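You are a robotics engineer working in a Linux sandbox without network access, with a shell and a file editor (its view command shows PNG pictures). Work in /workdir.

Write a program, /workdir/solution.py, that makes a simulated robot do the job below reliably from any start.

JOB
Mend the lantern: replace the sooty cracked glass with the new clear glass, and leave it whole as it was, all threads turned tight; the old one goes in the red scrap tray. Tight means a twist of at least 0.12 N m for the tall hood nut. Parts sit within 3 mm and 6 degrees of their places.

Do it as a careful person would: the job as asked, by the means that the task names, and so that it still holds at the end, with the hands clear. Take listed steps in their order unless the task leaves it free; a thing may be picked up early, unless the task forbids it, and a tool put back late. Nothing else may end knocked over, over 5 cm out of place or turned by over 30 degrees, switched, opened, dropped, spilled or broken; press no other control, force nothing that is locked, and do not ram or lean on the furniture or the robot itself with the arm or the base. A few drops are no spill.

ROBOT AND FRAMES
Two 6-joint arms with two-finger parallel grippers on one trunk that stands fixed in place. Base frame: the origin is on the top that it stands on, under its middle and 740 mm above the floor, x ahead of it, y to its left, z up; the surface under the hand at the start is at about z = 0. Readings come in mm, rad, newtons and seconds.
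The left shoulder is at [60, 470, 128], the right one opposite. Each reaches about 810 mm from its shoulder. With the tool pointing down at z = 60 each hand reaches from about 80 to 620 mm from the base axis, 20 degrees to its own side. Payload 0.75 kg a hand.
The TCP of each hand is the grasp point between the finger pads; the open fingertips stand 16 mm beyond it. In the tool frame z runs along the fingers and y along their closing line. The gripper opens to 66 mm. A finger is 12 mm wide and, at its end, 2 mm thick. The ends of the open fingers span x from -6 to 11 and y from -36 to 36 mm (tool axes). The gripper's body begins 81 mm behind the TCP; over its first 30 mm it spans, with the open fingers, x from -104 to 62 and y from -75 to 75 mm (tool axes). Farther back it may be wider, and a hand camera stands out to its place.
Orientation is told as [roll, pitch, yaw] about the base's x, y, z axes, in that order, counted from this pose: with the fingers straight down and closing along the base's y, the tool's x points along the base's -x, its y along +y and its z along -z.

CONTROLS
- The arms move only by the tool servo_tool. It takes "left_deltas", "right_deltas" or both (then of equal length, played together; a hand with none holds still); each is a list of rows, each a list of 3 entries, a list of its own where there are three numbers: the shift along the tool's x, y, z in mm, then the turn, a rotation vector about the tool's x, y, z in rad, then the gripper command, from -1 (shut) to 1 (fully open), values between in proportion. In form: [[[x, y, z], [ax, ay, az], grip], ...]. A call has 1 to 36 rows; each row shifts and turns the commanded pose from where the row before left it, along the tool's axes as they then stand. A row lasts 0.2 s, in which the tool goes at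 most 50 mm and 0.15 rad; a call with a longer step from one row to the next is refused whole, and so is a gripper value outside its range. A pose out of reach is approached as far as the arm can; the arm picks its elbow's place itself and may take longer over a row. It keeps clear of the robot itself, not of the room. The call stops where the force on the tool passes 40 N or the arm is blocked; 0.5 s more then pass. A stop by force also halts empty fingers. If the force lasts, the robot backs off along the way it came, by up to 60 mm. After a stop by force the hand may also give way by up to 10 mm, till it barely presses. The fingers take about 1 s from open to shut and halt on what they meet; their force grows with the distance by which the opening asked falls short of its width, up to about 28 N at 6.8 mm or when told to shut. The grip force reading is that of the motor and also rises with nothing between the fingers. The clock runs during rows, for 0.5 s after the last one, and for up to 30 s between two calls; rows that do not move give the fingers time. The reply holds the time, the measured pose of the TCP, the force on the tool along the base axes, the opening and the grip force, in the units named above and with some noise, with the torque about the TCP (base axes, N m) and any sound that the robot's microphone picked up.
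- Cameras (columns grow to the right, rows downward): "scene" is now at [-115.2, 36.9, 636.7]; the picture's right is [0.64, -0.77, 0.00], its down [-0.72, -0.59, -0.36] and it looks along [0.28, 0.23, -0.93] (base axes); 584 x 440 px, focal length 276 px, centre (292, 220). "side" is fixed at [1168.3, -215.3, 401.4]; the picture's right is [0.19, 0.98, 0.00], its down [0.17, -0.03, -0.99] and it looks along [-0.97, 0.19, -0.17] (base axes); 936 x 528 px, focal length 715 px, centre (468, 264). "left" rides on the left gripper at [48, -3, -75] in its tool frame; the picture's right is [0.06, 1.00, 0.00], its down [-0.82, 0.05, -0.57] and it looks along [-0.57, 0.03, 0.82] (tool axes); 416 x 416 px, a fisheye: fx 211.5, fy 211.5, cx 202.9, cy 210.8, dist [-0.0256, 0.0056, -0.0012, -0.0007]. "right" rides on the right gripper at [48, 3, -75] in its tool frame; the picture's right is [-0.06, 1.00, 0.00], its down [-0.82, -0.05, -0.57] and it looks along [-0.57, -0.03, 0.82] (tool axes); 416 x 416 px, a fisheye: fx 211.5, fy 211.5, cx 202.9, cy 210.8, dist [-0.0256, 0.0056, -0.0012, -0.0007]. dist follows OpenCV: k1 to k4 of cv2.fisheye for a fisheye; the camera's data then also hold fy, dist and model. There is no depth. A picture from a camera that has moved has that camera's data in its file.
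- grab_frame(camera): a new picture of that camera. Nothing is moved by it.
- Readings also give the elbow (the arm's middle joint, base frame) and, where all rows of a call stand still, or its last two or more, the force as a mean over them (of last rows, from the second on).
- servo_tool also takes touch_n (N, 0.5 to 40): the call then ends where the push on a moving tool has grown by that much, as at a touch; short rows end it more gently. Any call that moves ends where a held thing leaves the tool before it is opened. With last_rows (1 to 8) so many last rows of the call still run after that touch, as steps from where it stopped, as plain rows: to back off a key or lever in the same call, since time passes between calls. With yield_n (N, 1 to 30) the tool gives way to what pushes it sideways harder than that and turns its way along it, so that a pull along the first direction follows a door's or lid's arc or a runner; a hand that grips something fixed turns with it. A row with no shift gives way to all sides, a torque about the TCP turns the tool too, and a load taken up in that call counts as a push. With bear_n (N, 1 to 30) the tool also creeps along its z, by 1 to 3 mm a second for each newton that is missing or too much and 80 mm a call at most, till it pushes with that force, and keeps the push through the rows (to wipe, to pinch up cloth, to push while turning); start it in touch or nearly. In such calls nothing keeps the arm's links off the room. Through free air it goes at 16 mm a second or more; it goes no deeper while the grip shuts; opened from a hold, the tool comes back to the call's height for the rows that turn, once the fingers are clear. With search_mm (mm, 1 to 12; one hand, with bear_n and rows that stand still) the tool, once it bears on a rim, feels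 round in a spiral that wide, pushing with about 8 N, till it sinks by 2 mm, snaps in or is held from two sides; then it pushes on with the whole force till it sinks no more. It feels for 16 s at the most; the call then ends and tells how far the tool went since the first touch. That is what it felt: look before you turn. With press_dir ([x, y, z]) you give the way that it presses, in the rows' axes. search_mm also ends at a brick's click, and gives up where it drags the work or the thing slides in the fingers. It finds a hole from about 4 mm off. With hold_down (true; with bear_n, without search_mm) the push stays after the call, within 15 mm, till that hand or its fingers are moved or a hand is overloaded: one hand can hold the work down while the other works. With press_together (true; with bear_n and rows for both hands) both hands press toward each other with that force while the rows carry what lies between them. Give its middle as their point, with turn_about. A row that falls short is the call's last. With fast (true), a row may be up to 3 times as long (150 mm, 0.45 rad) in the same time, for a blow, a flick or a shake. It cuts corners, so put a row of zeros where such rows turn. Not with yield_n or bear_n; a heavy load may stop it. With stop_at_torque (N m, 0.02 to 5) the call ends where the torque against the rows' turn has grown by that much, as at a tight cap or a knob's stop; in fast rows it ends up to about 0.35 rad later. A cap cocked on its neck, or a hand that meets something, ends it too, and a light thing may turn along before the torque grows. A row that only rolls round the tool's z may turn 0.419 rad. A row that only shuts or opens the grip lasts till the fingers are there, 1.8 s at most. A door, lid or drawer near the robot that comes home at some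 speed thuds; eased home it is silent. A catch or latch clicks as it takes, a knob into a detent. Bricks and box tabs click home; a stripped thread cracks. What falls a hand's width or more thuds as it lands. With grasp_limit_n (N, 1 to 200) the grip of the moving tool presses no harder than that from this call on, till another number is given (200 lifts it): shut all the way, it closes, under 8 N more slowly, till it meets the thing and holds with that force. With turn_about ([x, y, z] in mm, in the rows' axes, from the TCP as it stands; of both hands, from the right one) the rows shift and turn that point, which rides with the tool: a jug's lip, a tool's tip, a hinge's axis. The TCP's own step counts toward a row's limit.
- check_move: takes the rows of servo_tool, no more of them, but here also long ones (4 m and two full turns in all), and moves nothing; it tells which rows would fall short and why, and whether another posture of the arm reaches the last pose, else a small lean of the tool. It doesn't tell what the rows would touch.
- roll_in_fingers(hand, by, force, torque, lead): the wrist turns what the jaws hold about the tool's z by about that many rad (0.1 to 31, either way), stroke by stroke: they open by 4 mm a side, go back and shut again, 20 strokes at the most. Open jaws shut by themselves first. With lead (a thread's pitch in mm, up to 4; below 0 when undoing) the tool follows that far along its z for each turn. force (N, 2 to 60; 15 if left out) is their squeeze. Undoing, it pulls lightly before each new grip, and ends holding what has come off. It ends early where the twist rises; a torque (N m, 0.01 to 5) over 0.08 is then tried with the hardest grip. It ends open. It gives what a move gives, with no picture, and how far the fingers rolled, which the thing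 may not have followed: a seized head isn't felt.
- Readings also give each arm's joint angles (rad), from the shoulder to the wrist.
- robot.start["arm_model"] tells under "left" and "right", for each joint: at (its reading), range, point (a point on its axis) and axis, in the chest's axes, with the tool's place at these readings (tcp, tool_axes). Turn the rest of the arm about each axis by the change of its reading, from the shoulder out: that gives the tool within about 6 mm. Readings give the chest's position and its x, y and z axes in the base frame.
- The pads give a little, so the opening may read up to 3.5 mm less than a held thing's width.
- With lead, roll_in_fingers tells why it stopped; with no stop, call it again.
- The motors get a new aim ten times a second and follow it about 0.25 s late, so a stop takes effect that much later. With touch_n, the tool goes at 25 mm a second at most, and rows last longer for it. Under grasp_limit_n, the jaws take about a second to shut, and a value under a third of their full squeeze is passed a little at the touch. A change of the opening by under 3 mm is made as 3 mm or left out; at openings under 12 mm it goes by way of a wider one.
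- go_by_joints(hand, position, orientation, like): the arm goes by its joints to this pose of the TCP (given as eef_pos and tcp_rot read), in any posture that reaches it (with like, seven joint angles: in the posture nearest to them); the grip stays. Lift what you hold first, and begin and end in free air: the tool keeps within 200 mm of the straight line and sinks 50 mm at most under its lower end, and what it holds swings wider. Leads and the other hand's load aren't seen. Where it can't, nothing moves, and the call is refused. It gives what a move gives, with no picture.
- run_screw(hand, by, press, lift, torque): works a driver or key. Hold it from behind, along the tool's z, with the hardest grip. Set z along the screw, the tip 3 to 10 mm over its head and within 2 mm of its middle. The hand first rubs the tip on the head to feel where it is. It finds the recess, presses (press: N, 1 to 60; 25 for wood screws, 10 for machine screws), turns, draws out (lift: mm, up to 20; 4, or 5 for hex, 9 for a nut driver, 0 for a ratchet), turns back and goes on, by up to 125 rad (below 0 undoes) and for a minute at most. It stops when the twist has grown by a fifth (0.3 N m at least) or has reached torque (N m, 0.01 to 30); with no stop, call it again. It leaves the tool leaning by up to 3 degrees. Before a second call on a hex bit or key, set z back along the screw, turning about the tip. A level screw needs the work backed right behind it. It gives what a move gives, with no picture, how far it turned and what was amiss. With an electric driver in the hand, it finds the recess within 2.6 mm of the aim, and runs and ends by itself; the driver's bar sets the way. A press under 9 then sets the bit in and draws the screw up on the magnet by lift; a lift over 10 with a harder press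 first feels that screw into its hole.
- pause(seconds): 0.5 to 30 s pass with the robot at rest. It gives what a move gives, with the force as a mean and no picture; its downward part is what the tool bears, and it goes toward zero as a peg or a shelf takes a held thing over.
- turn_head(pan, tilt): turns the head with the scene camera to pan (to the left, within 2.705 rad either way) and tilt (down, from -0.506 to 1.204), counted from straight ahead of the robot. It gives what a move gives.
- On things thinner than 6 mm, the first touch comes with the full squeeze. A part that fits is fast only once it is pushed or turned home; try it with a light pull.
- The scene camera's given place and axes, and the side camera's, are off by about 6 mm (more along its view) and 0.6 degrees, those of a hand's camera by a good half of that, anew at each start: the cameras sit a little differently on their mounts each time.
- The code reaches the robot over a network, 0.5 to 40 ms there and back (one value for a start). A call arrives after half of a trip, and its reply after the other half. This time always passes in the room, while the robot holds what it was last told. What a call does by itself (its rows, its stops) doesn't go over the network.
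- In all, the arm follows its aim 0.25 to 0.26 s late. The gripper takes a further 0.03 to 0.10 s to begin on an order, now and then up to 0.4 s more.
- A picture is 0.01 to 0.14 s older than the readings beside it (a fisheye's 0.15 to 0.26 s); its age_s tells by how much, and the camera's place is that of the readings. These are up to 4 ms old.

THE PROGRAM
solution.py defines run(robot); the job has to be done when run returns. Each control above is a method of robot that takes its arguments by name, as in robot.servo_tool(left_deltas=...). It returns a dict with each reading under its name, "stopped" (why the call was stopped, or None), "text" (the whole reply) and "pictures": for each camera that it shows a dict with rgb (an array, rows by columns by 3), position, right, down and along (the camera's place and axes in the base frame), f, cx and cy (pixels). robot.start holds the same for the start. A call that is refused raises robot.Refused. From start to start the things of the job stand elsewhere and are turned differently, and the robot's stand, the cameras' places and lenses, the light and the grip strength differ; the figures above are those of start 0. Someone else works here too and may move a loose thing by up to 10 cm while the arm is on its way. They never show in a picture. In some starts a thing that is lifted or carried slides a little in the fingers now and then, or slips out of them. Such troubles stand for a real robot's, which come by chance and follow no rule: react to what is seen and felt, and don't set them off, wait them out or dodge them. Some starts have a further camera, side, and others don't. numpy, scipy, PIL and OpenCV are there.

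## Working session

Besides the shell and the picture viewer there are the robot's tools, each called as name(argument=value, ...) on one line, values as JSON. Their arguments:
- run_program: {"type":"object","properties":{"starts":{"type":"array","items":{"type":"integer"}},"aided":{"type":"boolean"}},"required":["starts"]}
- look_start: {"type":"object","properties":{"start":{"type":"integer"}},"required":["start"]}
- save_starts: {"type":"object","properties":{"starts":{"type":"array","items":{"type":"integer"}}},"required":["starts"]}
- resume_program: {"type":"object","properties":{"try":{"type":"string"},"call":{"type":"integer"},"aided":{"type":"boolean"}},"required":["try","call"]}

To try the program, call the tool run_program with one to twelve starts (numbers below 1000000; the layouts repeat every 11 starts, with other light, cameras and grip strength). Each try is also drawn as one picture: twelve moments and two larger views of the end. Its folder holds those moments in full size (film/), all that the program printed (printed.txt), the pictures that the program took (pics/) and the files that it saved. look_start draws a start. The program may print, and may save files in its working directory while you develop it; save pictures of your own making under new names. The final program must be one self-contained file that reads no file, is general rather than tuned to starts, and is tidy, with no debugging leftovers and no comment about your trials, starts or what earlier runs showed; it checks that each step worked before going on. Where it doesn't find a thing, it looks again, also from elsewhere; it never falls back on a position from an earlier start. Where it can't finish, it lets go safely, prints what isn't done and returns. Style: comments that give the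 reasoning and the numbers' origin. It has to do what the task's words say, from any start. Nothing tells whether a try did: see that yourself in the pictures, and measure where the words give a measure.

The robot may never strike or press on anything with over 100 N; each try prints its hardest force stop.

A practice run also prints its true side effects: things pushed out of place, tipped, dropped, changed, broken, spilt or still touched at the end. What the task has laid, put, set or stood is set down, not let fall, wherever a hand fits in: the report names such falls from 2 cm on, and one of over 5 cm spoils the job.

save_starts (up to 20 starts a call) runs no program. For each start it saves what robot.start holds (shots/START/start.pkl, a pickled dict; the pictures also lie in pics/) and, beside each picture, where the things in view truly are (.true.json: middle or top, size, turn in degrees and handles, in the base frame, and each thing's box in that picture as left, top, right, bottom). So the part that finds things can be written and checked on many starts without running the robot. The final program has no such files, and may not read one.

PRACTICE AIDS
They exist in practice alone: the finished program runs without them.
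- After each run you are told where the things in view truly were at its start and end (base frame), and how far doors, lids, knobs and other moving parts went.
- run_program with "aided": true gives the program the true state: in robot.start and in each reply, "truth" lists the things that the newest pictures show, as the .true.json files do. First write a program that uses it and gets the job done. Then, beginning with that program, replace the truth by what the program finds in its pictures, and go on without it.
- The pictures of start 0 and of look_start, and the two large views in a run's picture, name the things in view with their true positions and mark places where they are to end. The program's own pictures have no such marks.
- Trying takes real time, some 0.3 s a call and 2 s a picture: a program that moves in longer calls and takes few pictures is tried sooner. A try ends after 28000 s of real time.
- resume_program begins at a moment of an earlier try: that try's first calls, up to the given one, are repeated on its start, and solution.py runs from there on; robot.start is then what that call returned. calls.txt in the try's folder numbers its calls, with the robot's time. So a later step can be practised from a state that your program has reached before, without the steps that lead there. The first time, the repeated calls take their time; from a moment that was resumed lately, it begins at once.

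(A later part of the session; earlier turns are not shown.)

View /workdir/dev/m.png

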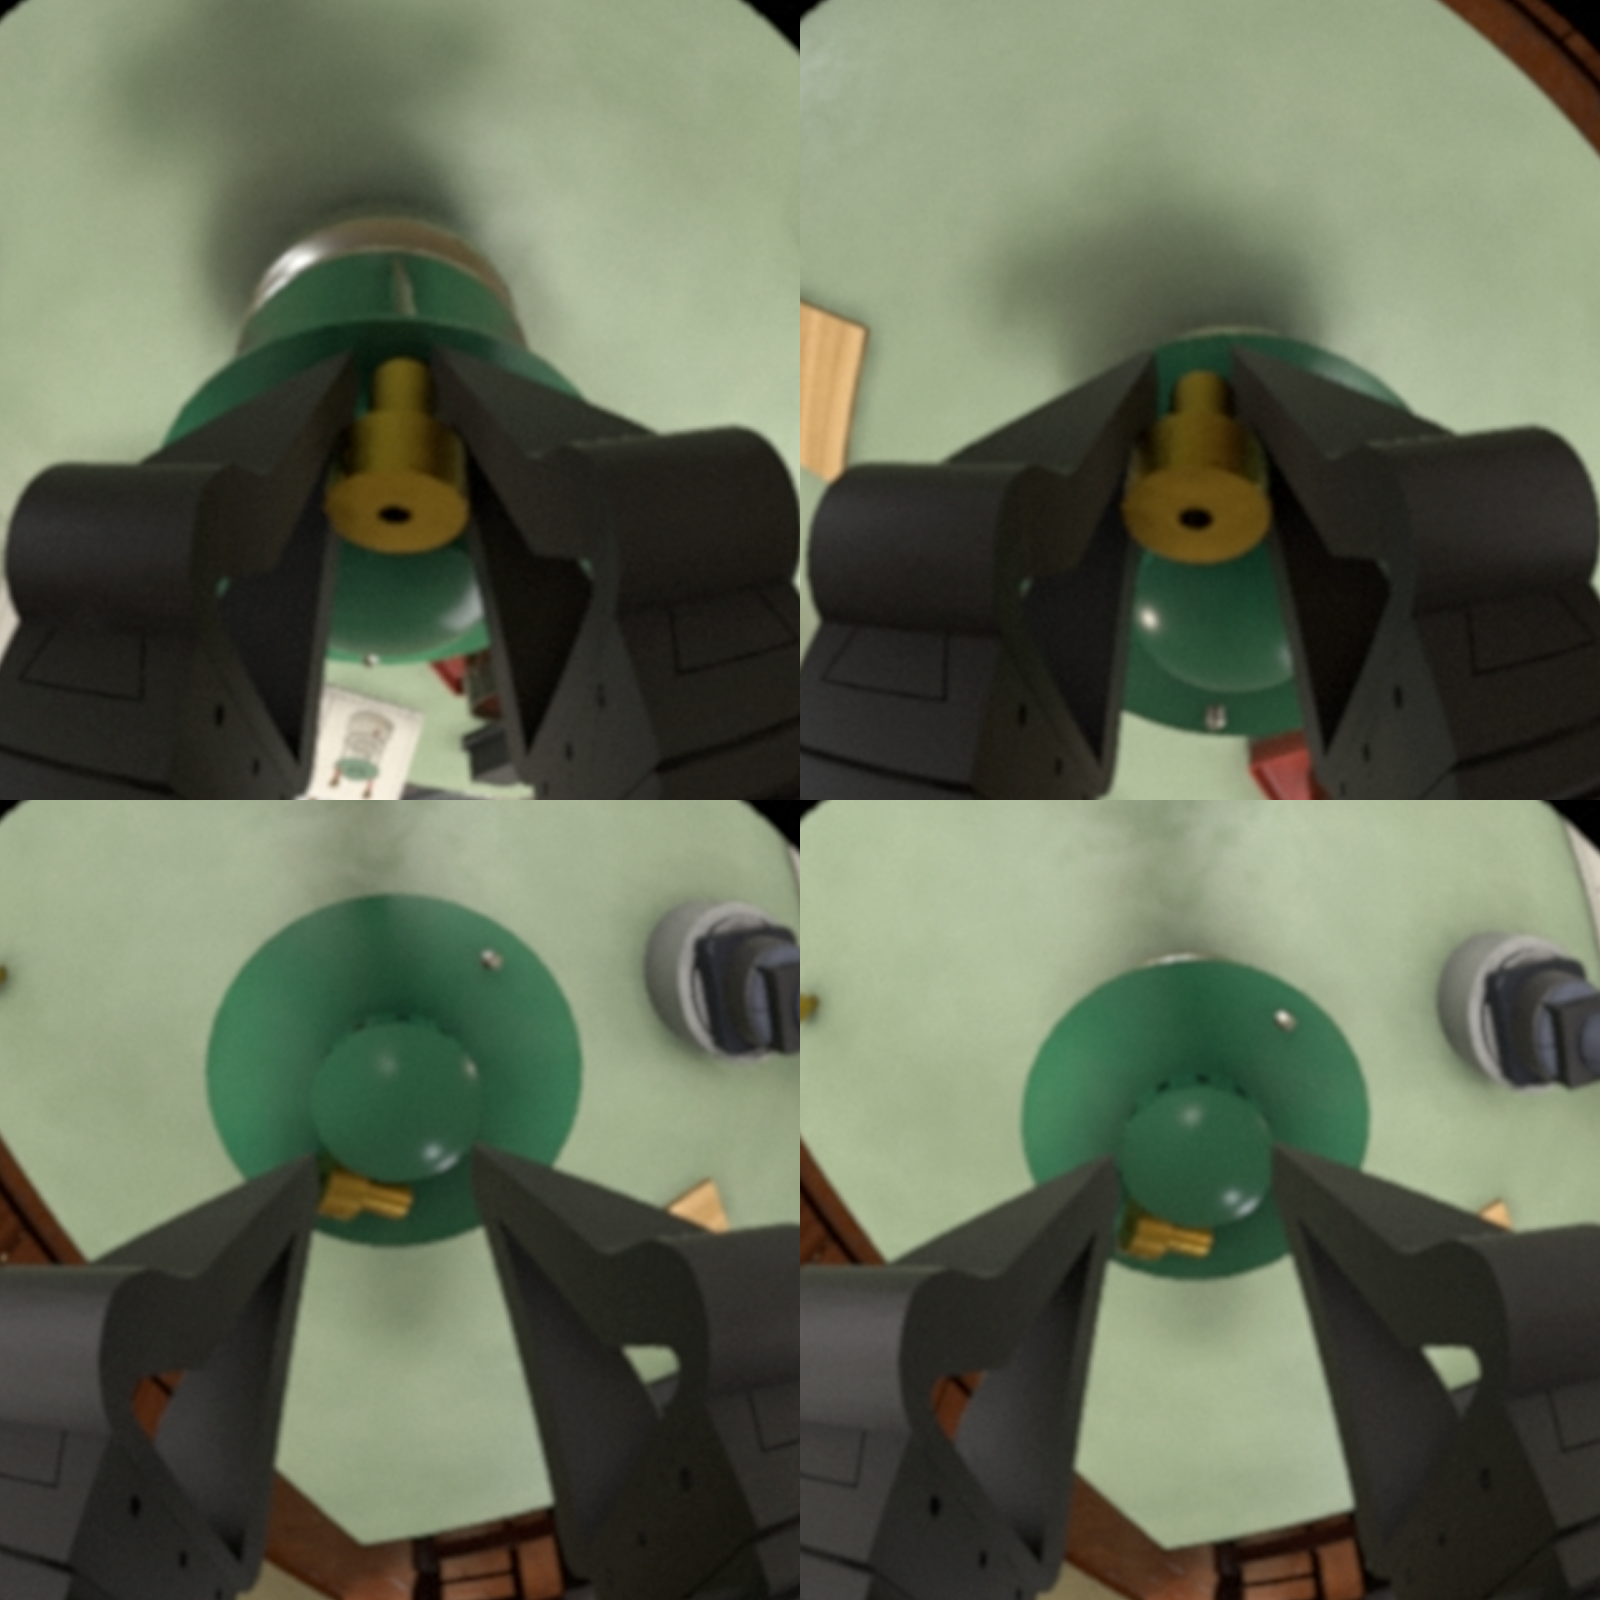

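```bash
cd /workdir && wc -l src/*.py && cat src/00_head.py src/10_geometry.py src/20_vision.py
```

```text
     7 src/00_head.py
   171 src/10_geometry.py
   341 src/20_vision.py
   129 src/30_parts.py
    18 src/35_fingers.py
   316 src/40_arm.py
   188 src/50_room.py
   962 src/60_job.py
  2132 total
"""Mend the lantern: nuts, hood and collar off, the sooty glass into the tray, the clear one in, and all back on, tight.

The arms' readings are off by several millimetres and degrees, while the holes of hood and collar have 0.4 mm
of play on their studs.  So the head camera only finds things roughly.  Each arm then learns its own errors from
its hand camera, and every grip and every setting down is aimed from a picture taken just before it, and checked
by one taken just after.  A thing that has been moved, has slipped, or sits askew is found and handled anew.
"""
import collections
import contextlib
import copy
import functools
import itertools

import cv2
import numpy as np
from scipy.ndimage import gaussian_filter1d
from scipy.optimize import least_squares
from scipy.spatial.transform import Rotation

# ----------------------------------------------------------------------------------------------
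# Geometry.  Lengths are in mm, angles in rad; a pose is a 4 x 4 matrix.
# ----------------------------------------------------------------------------------------------

UP = np.array([0.0, 0.0, 1.0])
FINGERS_DOWN = np.diag([-1.0, 1.0, -1.0])       # the tool's axes at roll = pitch = yaw = 0


class Trouble(Exception):
    """A step that could not be done; the text says which."""


class Slip(Exception):
    """What the hand held has left its fingers."""


def rot_x(a):
    c, s = np.cos(a), np.sin(a)
    return np.array([[1.0, 0, 0], [0, c, -s], [0, s, c]])


def rot_y(a):
    c, s = np.cos(a), np.sin(a)
    return np.array([[c, 0, s], [0, 1.0, 0], [-s, 0, c]])


def rot_z(a):
    c, s = np.cos(a), np.sin(a)
    return np.array([[c, -s, 0], [s, c, 0], [0, 0, 1.0]])


def rot_exp(vector):
    return cv2.Rodrigues(np.array(vector, float))[0]


def rot_log(R):
    return Rotation.from_matrix(R).as_rotvec()


def pose(p=(0, 0, 0), R=np.eye(3)):
    T = np.eye(4)
    T[:3, :3], T[:3, 3] = R, p
    return T


def inv(T):
    return pose(-T[:3, :3].T @ T[:3, 3], T[:3, :3].T)


def apply(T, points):
    return np.asarray(points, float) @ T[:3, :3].T + T[:3, 3]


def nudge(v):
    """The pose made of a shift v[:3] and a rotation vector v[3:]."""
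    return pose(v[:3], rot_exp(v[3:6]))


def twist(T):
    """The inverse of nudge."""
    return np.r_[T[:3, 3], rot_log(T[:3, :3])]


def moved(T, shift):
    """T shifted along the base axes."""
    return pose(T[:3, 3] + shift, T[:3, :3])


def upright(xy, z=0.0, yaw=0.0):
    return pose([xy[0], xy[1], z], rot_z(yaw))


def pointing_down(p, yaw, lean=0.0):
    """A tool pose; lean swings the fingertips forward, the way that the hand camera looks."""
    return pose(p, rot_z(yaw) @ rot_y(-lean) @ FINGERS_DOWN)


def yaw_of(T):
    return np.arctan2(T[1, 0], T[0, 0])


def tilt_of(T):
    return np.arccos(min(abs(T[2, 2]), 1.0))


def stands(T):
    """Whether a thing is the right way up, if perhaps leaning."""
    return T[2, 2] > 0.85


def bearing(v):
    return np.arctan2(v[1], v[0])


def heading(a):
    return np.array([np.cos(a), np.sin(a)])


def wrap(a, period=2 * np.pi):
    return (a + period / 2) % period - period / 2


def norm(v):
    return np.linalg.norm(v, axis=-1)


def ramp(x, none, full):
    """0 at none, 1 at full."""
    return np.clip((x - none) / (full - none), 0, 1)


def straight(A, B, step=25.0, turn=0.1):
    """Poses from A (left out) to B on a straight line."""
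    shift, spin = B[:3, 3] - A[:3, 3], rot_log(A[:3, :3].T @ B[:3, :3])
    n = int(max(1, np.ceil(norm(shift) / step), np.ceil(norm(spin) / turn)))
    return [pose(A[:3, 3] + shift * i / n, A[:3, :3] @ rot_exp(spin * i / n)) for i in range(1, n + 1)]


class Linkage:
    """One arm's six joints.  The lengths are those between the points of robot.start["arm_model"]."""
    UPPER = np.array([60.0, 0.0, 300.0])
    FOREARM, HAND = 300.0, 199.8
    # The joints' ranges less room for their reading errors; the elbow also stays bent a little,
    # since a stretched arm cannot correct its reach.
    LOW = np.array([-2.9, -1.7, 0.42, -1.2, 0.35, -2.92])
    HIGH = np.array([2.9, 1.17, 2.9, 1.2, 2.15, 2.92])

    def __init__(self, side):
        self.sign = 1 if side == "right" else -1        # the left arm counts its rolls the other way
        self.shoulder = np.array([60.0, -470.0 * self.sign, 128.0])

    def chain(self, q):
        """Elbow, wrist and tool pose at the joint angles q."""
        s = self.sign
        upper = rot_z(s * q[0]) @ rot_y(q[1])
        fore = upper @ rot_y(q[2])
        tool = fore @ rot_z(s * q[3]) @ rot_y(q[4]) @ rot_z(s * q[5])
        elbow = self.shoulder + upper @ self.UPPER
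        wrist = elbow + fore[:, 2] * self.FOREARM
        return elbow, wrist, pose(wrist + tool[:, 2] * self.HAND, tool)

    def forward(self, q):
        return self.chain(q)[2]

    def inverse(self, T):
        """The joint angles with the elbow up; beyond its reach the arm is stretched toward T."""
        w = T[:3, 3] - self.HAND * T[:3, 2] - self.shoulder
        a, b, crank = norm(self.UPPER), self.FOREARM, np.arctan2(self.UPPER[0], self.UPPER[2])
        bend = np.arccos(np.clip((w @ w - a * a - b * b) / (2 * a * b), -1, 1))
        lift = np.arctan2(norm(w[:2]), w[2]) - np.arctan2(b * np.sin(bend), a + b * np.cos(bend))
        M = (rot_z(bearing(w)) @ rot_y(lift + bend)).T @ T[:3, :3]
        s = self.sign
        return np.array([s * bearing(w), lift - crank, bend + crank, s * np.arctan2(M[1, 2], M[0, 2]),
                         np.arccos(np.clip(M[2, 2], -1, 1)), s * np.arctan2(M[2, 1], -M[2, 0])])

    def allows(self, q):
        return bool(np.all(q > self.LOW) and np.all(q < self.HIGH))


# ----------------------------------------------------------------------------------------------
# Pictures, and the fitting of known shapes to their edges.
# ----------------------------------------------------------------------------------------------

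class Picture:
    """A camera's picture with its lens model; self.pose is the camera's pose in the base frame."""

    def __init__(self, data):
        self.rgb = np.asarray(data["rgb"], np.float32)
        u, _, v = np.linalg.svd(np.column_stack([data["right"], data["down"], data["along"]]))
        self.pose = pose(data["position"], u @ v)
        self.f, self.dist = data["f"], data.get("dist")
        self.centre = np.array([data["cx"], data["cy"]]) - 0.5      # pixel middles at whole numbers
        rows, cols = self.rgb.shape[:2]
        self.clear = np.zeros((rows, cols), np.float32)             # 1 where the room is in view
        self.clear[3:-3, 3:-3] = 1
        if self.dist is not None:                                   # the fisheye's image circle
            self.clear[norm(np.dstack(np.meshgrid(np.arange(cols), np.arange(rows))) - self.centre) > 210] = 0

    def project(self, P):
        """Pixels of points given in the camera's frame."""
        if self.dist is None:
            return P[..., :2] / np.maximum(P[..., 2:], 1e-3) * self.f + self.centre
        r = np.maximum(norm(P[..., :2]), 1e-9)
        angle = np.arctan2(r, P[..., 2])
        a2, k = np.minimum(angle * angle, 1.7), self.dist
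        angle = angle * (1 + a2 * (k[0] + a2 * (k[1] + a2 * (k[2] + a2 * k[3]))))
        return P[..., :2] * (self.f * angle / r)[..., None] + self.centre

    def pixels(self, P):
        """Pixels of points given in the base frame."""
        return self.project(apply(inv(self.pose), P))

    def sample(self, uv, image=None, how=cv2.INTER_LINEAR):
        image = self.rgb if image is None else image
        flat = np.clip(uv, -50, 2000).astype(np.float32).reshape(-1, 2)
        spare = -len(flat) % 512                                    # remap wants a 2-D map of modest size
        grid = np.vstack([flat, np.zeros((spare, 2), np.float32)]).reshape(-1, 512, 2)
        out = cv2.remap(image, grid, None, how).reshape((-1,) + image.shape[2:])
        return out[:len(flat)].reshape(uv.shape[:-1] + image.shape[2:])

    def sees(self, uv):
        return self.sample(uv, self.clear) > 0.99

    def cover(self, P, margin=3):
        """Leave out the polygon P (camera frame) from all that is looked at."""
        outline = np.round(np.clip(self.project(P), -2000, 2000)).astype(np.int32)
        cv2.fillPoly(self.clear, [outline], 0)
        cv2.polylines(self.clear, [outline], True, 0, 2 * margin)

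    def cover_shape(self, shape, T):
        """Leave out all that a shape hides when it is at T (camera frame)."""
        for x, r, low, high in shape.solids:
            rims = apply(T, [(*(r * heading(a) + [x, 0]), z) for z in (low, high) for a in np.arange(0, 6.28, 0.13)])
            self.cover(rims[cv2.convexHull(self.project(rims).astype(np.float32), returnPoints=False)[:, 0]], 2)

    def tints(self):
        """Per pixel the logs of red over green, of blue over green, and of green, less the table's.

        The pale green table fills most of any view, so this takes out colour cast and exposure.
        """
        red, green, blue = np.log(cv2.GaussianBlur(self.rgb, (0, 0), 0.7) + 8).transpose(2, 0, 1)
        tints = np.dstack([red - green, blue - green, green])
        pale = (red < green - 0.02) & (red > green - 0.3) & (blue < green - 0.03) & (green > 4.2) & (self.clear > 0)
        return tints - np.median(tints[pale], axis=0) if pale.any() else tints

    def hues(self):
        """The same picture without its light and shade, which leaves just the edges between colours."""
        picture = copy.copy(self)
        picture.rgb = self.rgb - self.rgb[..., 1:2]
        vars(picture).pop("slopes", None)
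        return picture

    def slopes(self):
        """The colours' change per pixel to the right and downward, and how much darker a pixel is than its neighbours."""
        soft = cv2.GaussianBlur(self.rgb, (0, 0), 0.9)
        du, dv = (cv2.Sobel(soft, cv2.CV_32F, *d, scale=1 / 8) for d in ((1, 0), (0, 1)))
        return du, dv, 2 * cv2.Laplacian(soft.mean(2), cv2.CV_32F)

    def share(self, colour, P):
        """How well points (base frame) match a colour, from 0 to 1, and whether they are in view."""
        uv = self.pixels(P)
        return colour(*np.moveaxis(self.sample(uv, self.tints), -1, 0)), self.sees(uv)

    def edges(self, P, tangent, dark, reach):
        """Search across a curve (camera frame) for the nearest clear edge, or dark line, within reach pixels.

        Gives the edge's pixels, the normals, and the step in colour per pixel (0 for none found).
        """
        uv = self.project(P)
        along = self.project(P + 0.1 * tangent) - uv
        along /= np.maximum(norm(along), 1e-9)[:, None]
        normal = along[:, ::-1] * [1, -1]
        s = np.arange(-reach - 3, reach + 3.01, 0.5)
        across = uv[:, None] + s[:, None] * normal[:, None]
        profile = sum(self.sample(across + k * along[:, None], how=cv2.INTER_CUBIC) for k in (-0.8, 0, 0.8)) / 3
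        g = 2 * norm(gaussian_filter1d(profile, 1.2, axis=1, order=1))
        g[dark] = np.maximum(12 * gaussian_filter1d(profile[dark].mean(2), 1.6, axis=1, order=2, truncate=6), 0)
        inner = g[:, 1:-1]
        peak = (inner >= g[:, :-2]) & (inner > g[:, 2:]) & (np.abs(s[1:-1]) <= reach)
        score = peak * np.sqrt(inner) * np.exp(-0.5 * (s[1:-1] / (0.7 * reach)) ** 2)
        i, row = score.argmax(1) + 1, np.arange(len(P))
        before, top, after = g[row, i - 1], g[row, i], g[row, i + 1]
        found = (score.max(1) > 0) & (top > 4)                      # the grain stays under 4 levels a pixel
        offset = found * (s[i] + 0.25 * (before - after) / np.minimum(before - 2 * top + after, -1e-6))
        return uv + offset[:, None] * normal, normal, found * top


Curve = collections.namedtuple("Curve", "points tangents dark centred")


class Shape:
    """The edges of a thing in its own frame, and the cylinders along its z that can hide them."""

    def __init__(self, *parts):
        self.curves, self.inner, self.walls, self.solids, self.boxes = [], [], [], [], []
        for part in parts:
            self.curves += part.curves
            self.walls += part.walls
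            self.solids += part.solids

    def ring(self, r, z, x=0.0, arc=(0, 2 * np.pi), dark=False, bore=0.0):
        """An edge, or a thin dark line.  With a bore it lies inside a tube, and shows through its open top."""
        n = int(np.clip(r * 3, 14, 150) * (arc[1] - arc[0]) / (2 * np.pi)) + 1
        a = arc[0] + (np.arange(n) + 0.5) * (arc[1] - arc[0]) / n
        curve = Curve(np.column_stack([x + r * np.cos(a), r * np.sin(a), np.full(n, float(z))]),
                      np.column_stack([-np.sin(a), np.cos(a), 0 * a]), np.full(n, dark), x == 0)
        if bore:
            self.inner.append((curve, bore))
        else:
            self.curves.append(curve)
        return self

    def edge(self, a, b, n):
        along = np.subtract(b, a) / norm(np.subtract(b, a))
        self.curves.append(Curve(np.linspace(a, b, n), np.tile(along, (n, 1)), np.zeros(n, bool), False))
        return self

    def box(self, length, width, height, flare=0.0):
        """A plain box under the origin, narrower by flare at its foot.  Only its outline against the table counts."""
        self.boxes.append((np.array([length, width]) / 2, height, flare))
        return self

    def solid(self, r, low, high, x=0.0):
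        self.solids.append((x, r, low, high))
        return self

    def post(self, r, low, high, x=0.0):
        """A solid whose side shows an outline, which depends on where it is seen from."""
        self.walls.append((x, r, low, high))
        return self.solid(r, low, high, x)

    def at(self, x, z):
        """A copy that stands elsewhere in the plane y = 0."""
        other = Shape()
        other.curves = [c._replace(points=c.points + [x, 0, z], centred=c.centred and x == 0) for c in self.curves]
        other.walls, other.solids = ([(u + x, r, low + z, high + z) for u, r, low, high in cylinders]
                                     for cylinders in (self.walls, self.solids))
        return other

    def blank(self):
        """Just what it hides, with no edges."""
        part = Shape()
        part.solids = self.solids
        return part

    def rings(self):
        """Just the rings round the axis, which look alike however it is turned."""
        part = self.blank()
        part.curves = [c for c in self.curves if c.centred]
        return part

    def hides(self, P, eye):
        sight = eye - P
        rise = np.where(np.abs(sight[:, 2]) < 1e-9, 1e-9, sight[:, 2])
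        hidden = np.zeros(len(P), bool)
        for x, r, low, high in self.solids:                     # each taken 0.15 small, so as not to hide its own rim
            a, b = (low + 0.15 - P[:, 2]) / rise, (high - 0.15 - P[:, 2]) / rise
            first, last = np.maximum(np.minimum(a, b), 0), np.minimum(np.maximum(a, b), 1)
            off = P[:, :2] - [x, 0]
            t = np.clip(-(off * sight[:, :2]).sum(1) / np.maximum(norm(sight[:, :2]) ** 2, 1e-9), first, last)
            hidden |= (last > first) & (norm(off + t[:, None] * sight[:, :2]) < r - 0.15)
        return hidden

    def in_sight(self, T):
        """What a camera sees of the edges with the shape at T in its frame, as one Curve with flags for each point."""
        eye, outline = inv(T)[:3, 3], Shape(self)
        for x, r, low, high in self.walls:
            to_eye = eye[:2] - [x, 0]
            if norm(to_eye) > max(1.3 * r, 0.15 * abs(eye[2] - high)):      # seen end on, a side has no outline
                for side in (-1, 1):
                    px, py = [x, 0] + r * heading(bearing(to_eye) + side * np.arccos(r / norm(to_eye)))
                    outline.edge((px, py, low + 1), (px, py, high - 1), int((high - low) / 4) + 2)
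        for (half, height, flare), axis, side in itertools.product(self.boxes, (0, 1), (-1, 1)):
            foot = (side * eye[axis] - half[axis]) * height > flare * eye[2]        # that wall's outside is in view
            ends = np.full((2, 3), -height * foot)
            ends[:, axis] = side * (half[axis] - flare * foot)
            ends[:, 1 - axis] = (half[1 - axis] - 14) * np.array([-1, 1])           # short of its rounded corners
            outline.edge(*ends, 40)
        keep = [~self.hides(np.concatenate([c.points for c in outline.curves]), eye)]
        for curve, bore in self.inner:
            P = curve.points
            at_top = P[:, :2] + (eye[:2] - P[:, :2]) * P[:, 2:] / np.minimum(P[:, 2:] - eye[2], -1e-9)
            outline.curves.append(curve)
            keep.append((eye[2] > 0) & (norm(at_top) < bore - 1.5))
        columns = zip(*[c._replace(centred=np.full(len(c.points), c.centred)) for c in outline.curves])
        return Curve(*[np.concatenate(column)[np.concatenate(keep)] for column in columns])


def disc(radius, step):
    g = np.arange(-np.ceil(radius / step), np.ceil(radius / step) + 1) * step
    points = np.dstack(np.meshgrid(g, g)).reshape(-1, 2)
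    return points[norm(points) <= radius + step / 2]


def offsets(sideways=0.0, step=1.0, heights=(0.0,), turns=(0.0,), tilts=0.0):
    """Poses to try round a guess: a disc of shifts, at each of some heights, turns and tilts."""
    spins = [rot_exp([*tilt, 0]) @ rot_z(turn) for tilt in disc(tilts, 0.03) for turn in turns]
    shifts = np.array([(x, y, z) for x, y in disc(sideways, step) for z in heights])
    trials = np.tile(np.eye(4), (len(spins), len(shifts), 1, 1))
    trials[..., :3, :3], trials[..., :3, 3] = np.array(spins)[:, None], shifts
    return trials.reshape(-1, 4, 4)


def search(picture, shape, guess, trials, count=3):
    """Of the poses guess @ trial (camera frame), the few distinct ones whose outline meets most edges."""
    curve = shape.in_sight(guess)
    if len(curve.points) < 6 or not len(trials):
        return [guess]
    P, tangent, dark, _ = (column[::max(1, len(column) // 70)] for column in curve)
    poses = guess @ trials

    def pixels(points):
        return picture.project(points @ poses[:, :3, :3].transpose(0, 2, 1) + poses[:, None, :3, 3])

    uv = pixels(P)
    along = pixels(P + 0.1 * tangent) - uv
    along /= np.maximum(norm(along), 1e-9)[..., None]
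    du, dv, hollow = (picture.sample(uv, image) for image in picture.slopes)
    across = norm(du * along[..., 1:] - dv * along[..., :1]) - norm(du * along[..., :1] + dv * along[..., 1:])
    across = np.where(dark, hollow, across)
    seen = picture.sees(uv)
    # Capped, so that a whole faint outline beats a few glaring edges.
    score = (seen * across / (np.abs(across) + 4)).sum(1) / np.maximum(seen.sum(1), 0.6 * uv.shape[1])
    best = []
    while len(best) < count and score.max() > -2:
        best.append(poses[score.argmax()])
        score[norm(uv - uv[score.argmax()]).mean(1) < 3] = -2
    return best


class Fit:
    """A shape's pose in the camera's frame, found by pulling its outline onto the picture's edges.

    spread tells how far the first guess may be off: shift along and turn about the shape's own axes.  Afterwards
      support   is the share of the visible outline that lies on an edge, and contrast the same with faint edges
                counting less; keyed is the support of just those edges that tell how the shape is turned;
      seen      is the number of points in the picture, and shown their share of all that face the camera;
      info      is the inverse covariance that the picture alone gives to the pose.
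    """
    EDGE_NOISE = 0.25       # px, scatter of single edge points about a true outline

    def __init__(self, picture, shape, guess, spread, reaches=(5, 3, 2, 1.5)):
        self.pose, prior = guess, np.diag(1 / np.square(spread))
        self.info = np.zeros((6, 6))
        for reach in reaches:
            curve = shape.in_sight(self.pose)
            keep = picture.sees(picture.project(apply(self.pose, curve.points))) if len(curve.points) else curve.dark
            P, tangent, dark, centred = (column[keep] for column in curve)
            self.seen, self.shown = len(P), len(P) / max(len(keep), 1)
            if self.seen < 6:
                self.support = self.contrast = self.keyed = 0.0
                return
            uv, normal, step = picture.edges(apply(self.pose, P), tangent @ self.pose[:3, :3].T, dark, reach)

            def misses(T):
                return ((picture.project(apply(T, P)) - uv) * normal).sum(1)

            noise = max(self.EDGE_NOISE, reach / 6)
            for scale in noise * np.array([4, 2, 1.4, 1, 1]):       # from lenient to strict with outliers
                miss = misses(self.pose)
                J = np.column_stack([(misses(self.pose @ nudge(d)) - miss) / 1e-4 for d in np.eye(6) * 1e-4])
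                weight = np.minimum(step / 16, 1) ** 2 / (1 + (miss / scale) ** 2) / noise ** 2
                self.info = J.T @ (J * weight[:, None])
                pull = J.T @ (weight * miss) + prior @ twist(inv(guess) @ self.pose)
                self.pose = self.pose @ nudge(-np.linalg.solve(self.info + prior, pull))
        met = (step > 0) & (np.abs(misses(self.pose)) < 0.6)
        self.support, self.contrast = met.mean(), np.mean(met * np.minimum(step / 30, 1))
        self.keyed = met[~centred].sum() / max((~centred).sum(), 12)

    @property
    def merit(self):
        """For choosing among fits: the few keyed edges count extra, and a handful of points lie on edges by chance."""
        return (self.support + self.keyed / 2) * min(self.seen / 30, 1)


def locate(picture, shape, guess, spread, trials, reaches=(4, 2.5, 1.5)):
    """The best fit from several offsets (base axes) to a guess (base frame); its place is its pose in the base frame."""
    picture = picture.hues if shape.boxes else picture
    axes = pose(R=guess[:3, :3])
    starts = search(picture, shape, inv(picture.pose) @ guess, inv(axes) @ trials @ axes)
    fit = best_of(Fit(picture, shape, T, spread, reaches) for T in starts)
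    fit.place = picture.pose @ fit.pose
    return fit


def best_of(fits):
    return max(fits, key=lambda fit: fit.merit)


class Pattern:
    """Points of an upright thing that show a colour, and points round it that do not."""

    def __init__(self, colour, inside, outside):
        self.colour, self.points = colour, np.vstack([inside, outside])
        self.weights = np.r_[np.full(len(inside), 1 / len(inside)), np.full(len(outside), -1 / len(outside))]

    def find(self, pictures, middle, half, step, turns=(0.0,), heights=(0.0,)):
        """Its best place within half of middle (x, y, z): the score, up to 1, and the pose."""
        rim, n = int(norm(self.points[:, :2]).max() / step) + 2, 2 * int(half / step) + 1
        g = (np.arange(n + 2 * rim) - rim - n // 2) * step
        xy = np.dstack(np.meshgrid(middle[0] + g, middle[1] + g, indexing="ij"))
        places = xy[rim:-rim, rim:-rim]
        allowed = norm(places - middle[:2]) <= half
        best = (-1.0, pose(middle))
        for z in middle[2] + np.array(heights):
            plans = {}
            for level in np.unique(self.points[:, 2]):
                views = [p.share(self.colour, np.dstack([xy, np.full(xy.shape[:2], z + level)])) for p in pictures]
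                plans[level] = sum(seen * (match - 0.5) for match, seen in views) / np.maximum(
                    sum(seen for _, seen in views), 1)
            for turn in turns:
                cells = np.round((self.points @ rot_z(turn).T)[:, :2] / step).astype(int) + rim
                score = allowed * sum(w * plans[level][i:i + n, j:j + n]
                                      for (i, j), level, w in zip(cells, self.points[:, 2], self.weights))
                if score.max() > best[0]:
                    best = score.max(), upright(places.reshape(-1, 2)[score.argmax()], z, turn)
        return best
```

```bash
cd /workdir && cat src/30_parts.py
```

```text
# ----------------------------------------------------------------------------------------------
# The things of the job.  Each has its origin in the middle of its top.  The sizes were measured
# on pictures of the calibrated hand camera, the colours as Picture.tints gives them.
# ----------------------------------------------------------------------------------------------

def table_green(red, blue, light):
    return ramp(np.hypot(red, blue), 0.09, 0.05) * ramp(light, -1.0, -0.7)


def enamel_green(red, blue, light):
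    return ramp(red, -0.15, -0.35)


def brass_yellow(red, blue, light):
    return ramp(blue, -0.25, -0.45) * ramp(red, 0.05, 0.15) * ramp(red + blue, 0.15, 0.0)


def tray_red(red, blue, light):
    return ramp(red, 0.35, 0.5) * ramp(red + blue, 0.3, 0.5) * ramp(light, -1.4, -1.0)


def board_orange(red, blue, light):
    return ramp(red, 0.12, 0.2) * ramp(red, 0.6, 0.5) * ramp(blue, 0.03, -0.05) * ramp(light, -0.9, -0.6)


def paper_white(red, blue, light):
    return ramp(np.minimum(red, blue), 0.02, 0.06) * ramp(red, 0.3, 0.2) * ramp(light, -0.6, -0.3)


def circles(radii, z, n=24):
    return np.array([(*(r * heading(2 * np.pi * i / n)), z) for r in radii for i in range(n)])


def frames(length, width, insets, z):
    """Points along a rectangle's sides, at each inset from them."""
    return np.array([(*(np.array(p) * s * [length / 2 - d, width / 2 - d]), z) for d in insets for s in (-1, 1)
                     for t in np.linspace(-0.8, 0.8, 6) for p in ((t, 1), (1, t))])


class Kind:
    """What is known beforehand about one kind of thing."""

    def __init__(self, height, radius, shape=None, pattern=None, period=0.0, seat=None, grip=None):
        self.height, self.radius, self.shape, self.pattern = height, radius, shape, pattern
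        self.period = period        # the turn after which it looks the same; 0 for a round thing
        self.seat = seat            # the height of its top over the table when it is on the lantern
        if grip:
            # Its width between the pads, the opening to come down with, the TCP's height over its top, and
            # the squeeze in N.
            self.width, self.opening, self.grip_z, self.squeeze = grip

    def span(self, T):
        """The heights of its lowest and of its highest point at the pose T."""
        slant = np.sqrt(max(1 - T[2, 2] ** 2, 0))
        z = [apply(T, (x, 0, end))[2] + s * r * slant for x, r, *ends in self.shape.solids for end in ends for s in (-1, 1)]
        return min(z), max(z)


STUD_X, STUD_R, HOLE_R = 52.0, 2.9, 3.3


def tank_shape():
    """The deck, the mantle, and the two rods, each with a shoulder for the collar and a chamfered stud above it."""
    shape = Shape().ring(58.0, -83.5).solid(58.0, -86.0, -83.5).solid(12.0, -83.5, -24.0)
    for x in (-STUD_X, STUD_X):
        shape.post(2.6, -80.0, -16.0, x).ring(5.8, -13.3, x).solid(5.8, -16.0, -13.3, x)
        shape.post(STUD_R, -13.0, -1.5, x).ring(1.6, 0.0, x)
    return shape


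def glass_shape():
    """A tube's rim."""
    return Shape().ring(29.0, 0.0).ring(26.0, 0.0).solid(29.0, -70.0, 0.0)


def clear_glass_shape():
    """The clear glass's rim is faint.  Inside, its foot and the dark seams of its two rim bands tell how it leans."""
    shape = glass_shape().ring(26.0, -70.0, bore=26.0)
    return shape.ring(29.0, -12.0, dark=True, bore=26.0).ring(29.0, -58.0, dark=True, bore=26.0)


def collar_shape():
    """A tube on a disc with two ears."""
    shape = Shape().ring(15.8, 0.0).ring(19.0, 0.0).solid(19.0, -16.0, 0.0).solid(37.0, -19.0, -16.0)
    for s in (-1, 1):
        shape.ring(37.0, -16.3, arc=s * np.pi / 2 + np.array([-1.28, 1.28])).ring(HOLE_R, -16.0, s * STUD_X)
        shape.edge((s * 61.0, -5.0, -16.3), (s * 61.0, 5.0, -16.3), 6)
        for y in (-9.0, 9.0):
            shape.edge((s * 38.0, y, -16.3), (s * 57.0, y, -16.3), 12)
        for x in (38.0, 45.0, 52.0):
            shape.solid(9.0, -19.0, -16.0, s * x)
    return shape


def hood_shape():
    """A flat brim with two holes, and a dome."""
    shape = Shape().ring(64.0, -26.6).solid(64.0, -29.0, -26.6).solid(25.0, -26.6, -7.0).solid(16.0, -7.0, -2.0)
    return shape.ring(HOLE_R, -26.6, -STUD_X).ring(HOLE_R, -26.6, STUD_X)


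def nut_shape():
    """A knurled head with a bore, on a thinner shank."""
    head = Shape().ring(11.0, 0.0).ring(2.7, 0.0).post(11.0, -12.0, 0.0).ring(11.0, -12.0)
    return head.post(6.5, -30.0, -12.0).ring(6.5, -30.0).ring(2.7, -30.0)


def leaflet_points(across, heights):
    """Points of the leaflet's sheet, which leans back by 31 degrees; across is a list of y."""
    return np.array([(0.6 * z, y, z) for z in heights for y in across])


TANK = Kind(149.0, 66.0, tank_shape(), period=np.pi)
GLASS = Kind(70.0, 29.0, glass_shape(), seat=136.0, grip=(58.0, 66.0, -8.0, 16))
COLLAR = Kind(19.0, 62.0, collar_shape(), period=np.pi, seat=155.0, grip=(37.6, 52.0, 2.5, 20))
HOOD = Kind(29.0, 64.0, hood_shape(), Pattern(enamel_green, circles((44, 52, 60), -26.6), circles((68, 75), -26.6)),
            np.pi, seat=168.0, grip=(49.7, 66.0, -6.0, 20))
NUT = Kind(30.0, 11.0, nut_shape(), Pattern(brass_yellow, circles((5, 8.5), 0.0, 12), circles((18,), 0.0, 12)),
           seat=172.0, grip=(21.0, 32.0, 3.0, 10))
TRAY = Kind(25.0, 85.0, Shape().box(131.0, 111.0, 25.0, 4.0),
            Pattern(tray_red, frames(130, 110, (6, 16, 35), 0.0), frames(130, 110, (-8, -16), 0.0)), np.pi)
# The board's sides are too dark to show a colour, so its outline is that of its top.
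BOARD = Kind(8.0, 78.0, Shape().box(110.0, 110.0, 0.0),
             Pattern(board_orange, frames(110, 110, (4, 12, 30), 0.0), frames(110, 110, (-5, -12), 0.0)), np.pi / 2)
LEAFLET = Pattern(paper_white, leaflet_points(np.linspace(-200, 200, 9), (15, 75, 135, 195, 255)),
                  np.vstack([leaflet_points((-230, 230), (15, 75, 135, 195, 255)),
                             leaflet_points(np.linspace(-200, 200, 5), (-15, 290))]))
```

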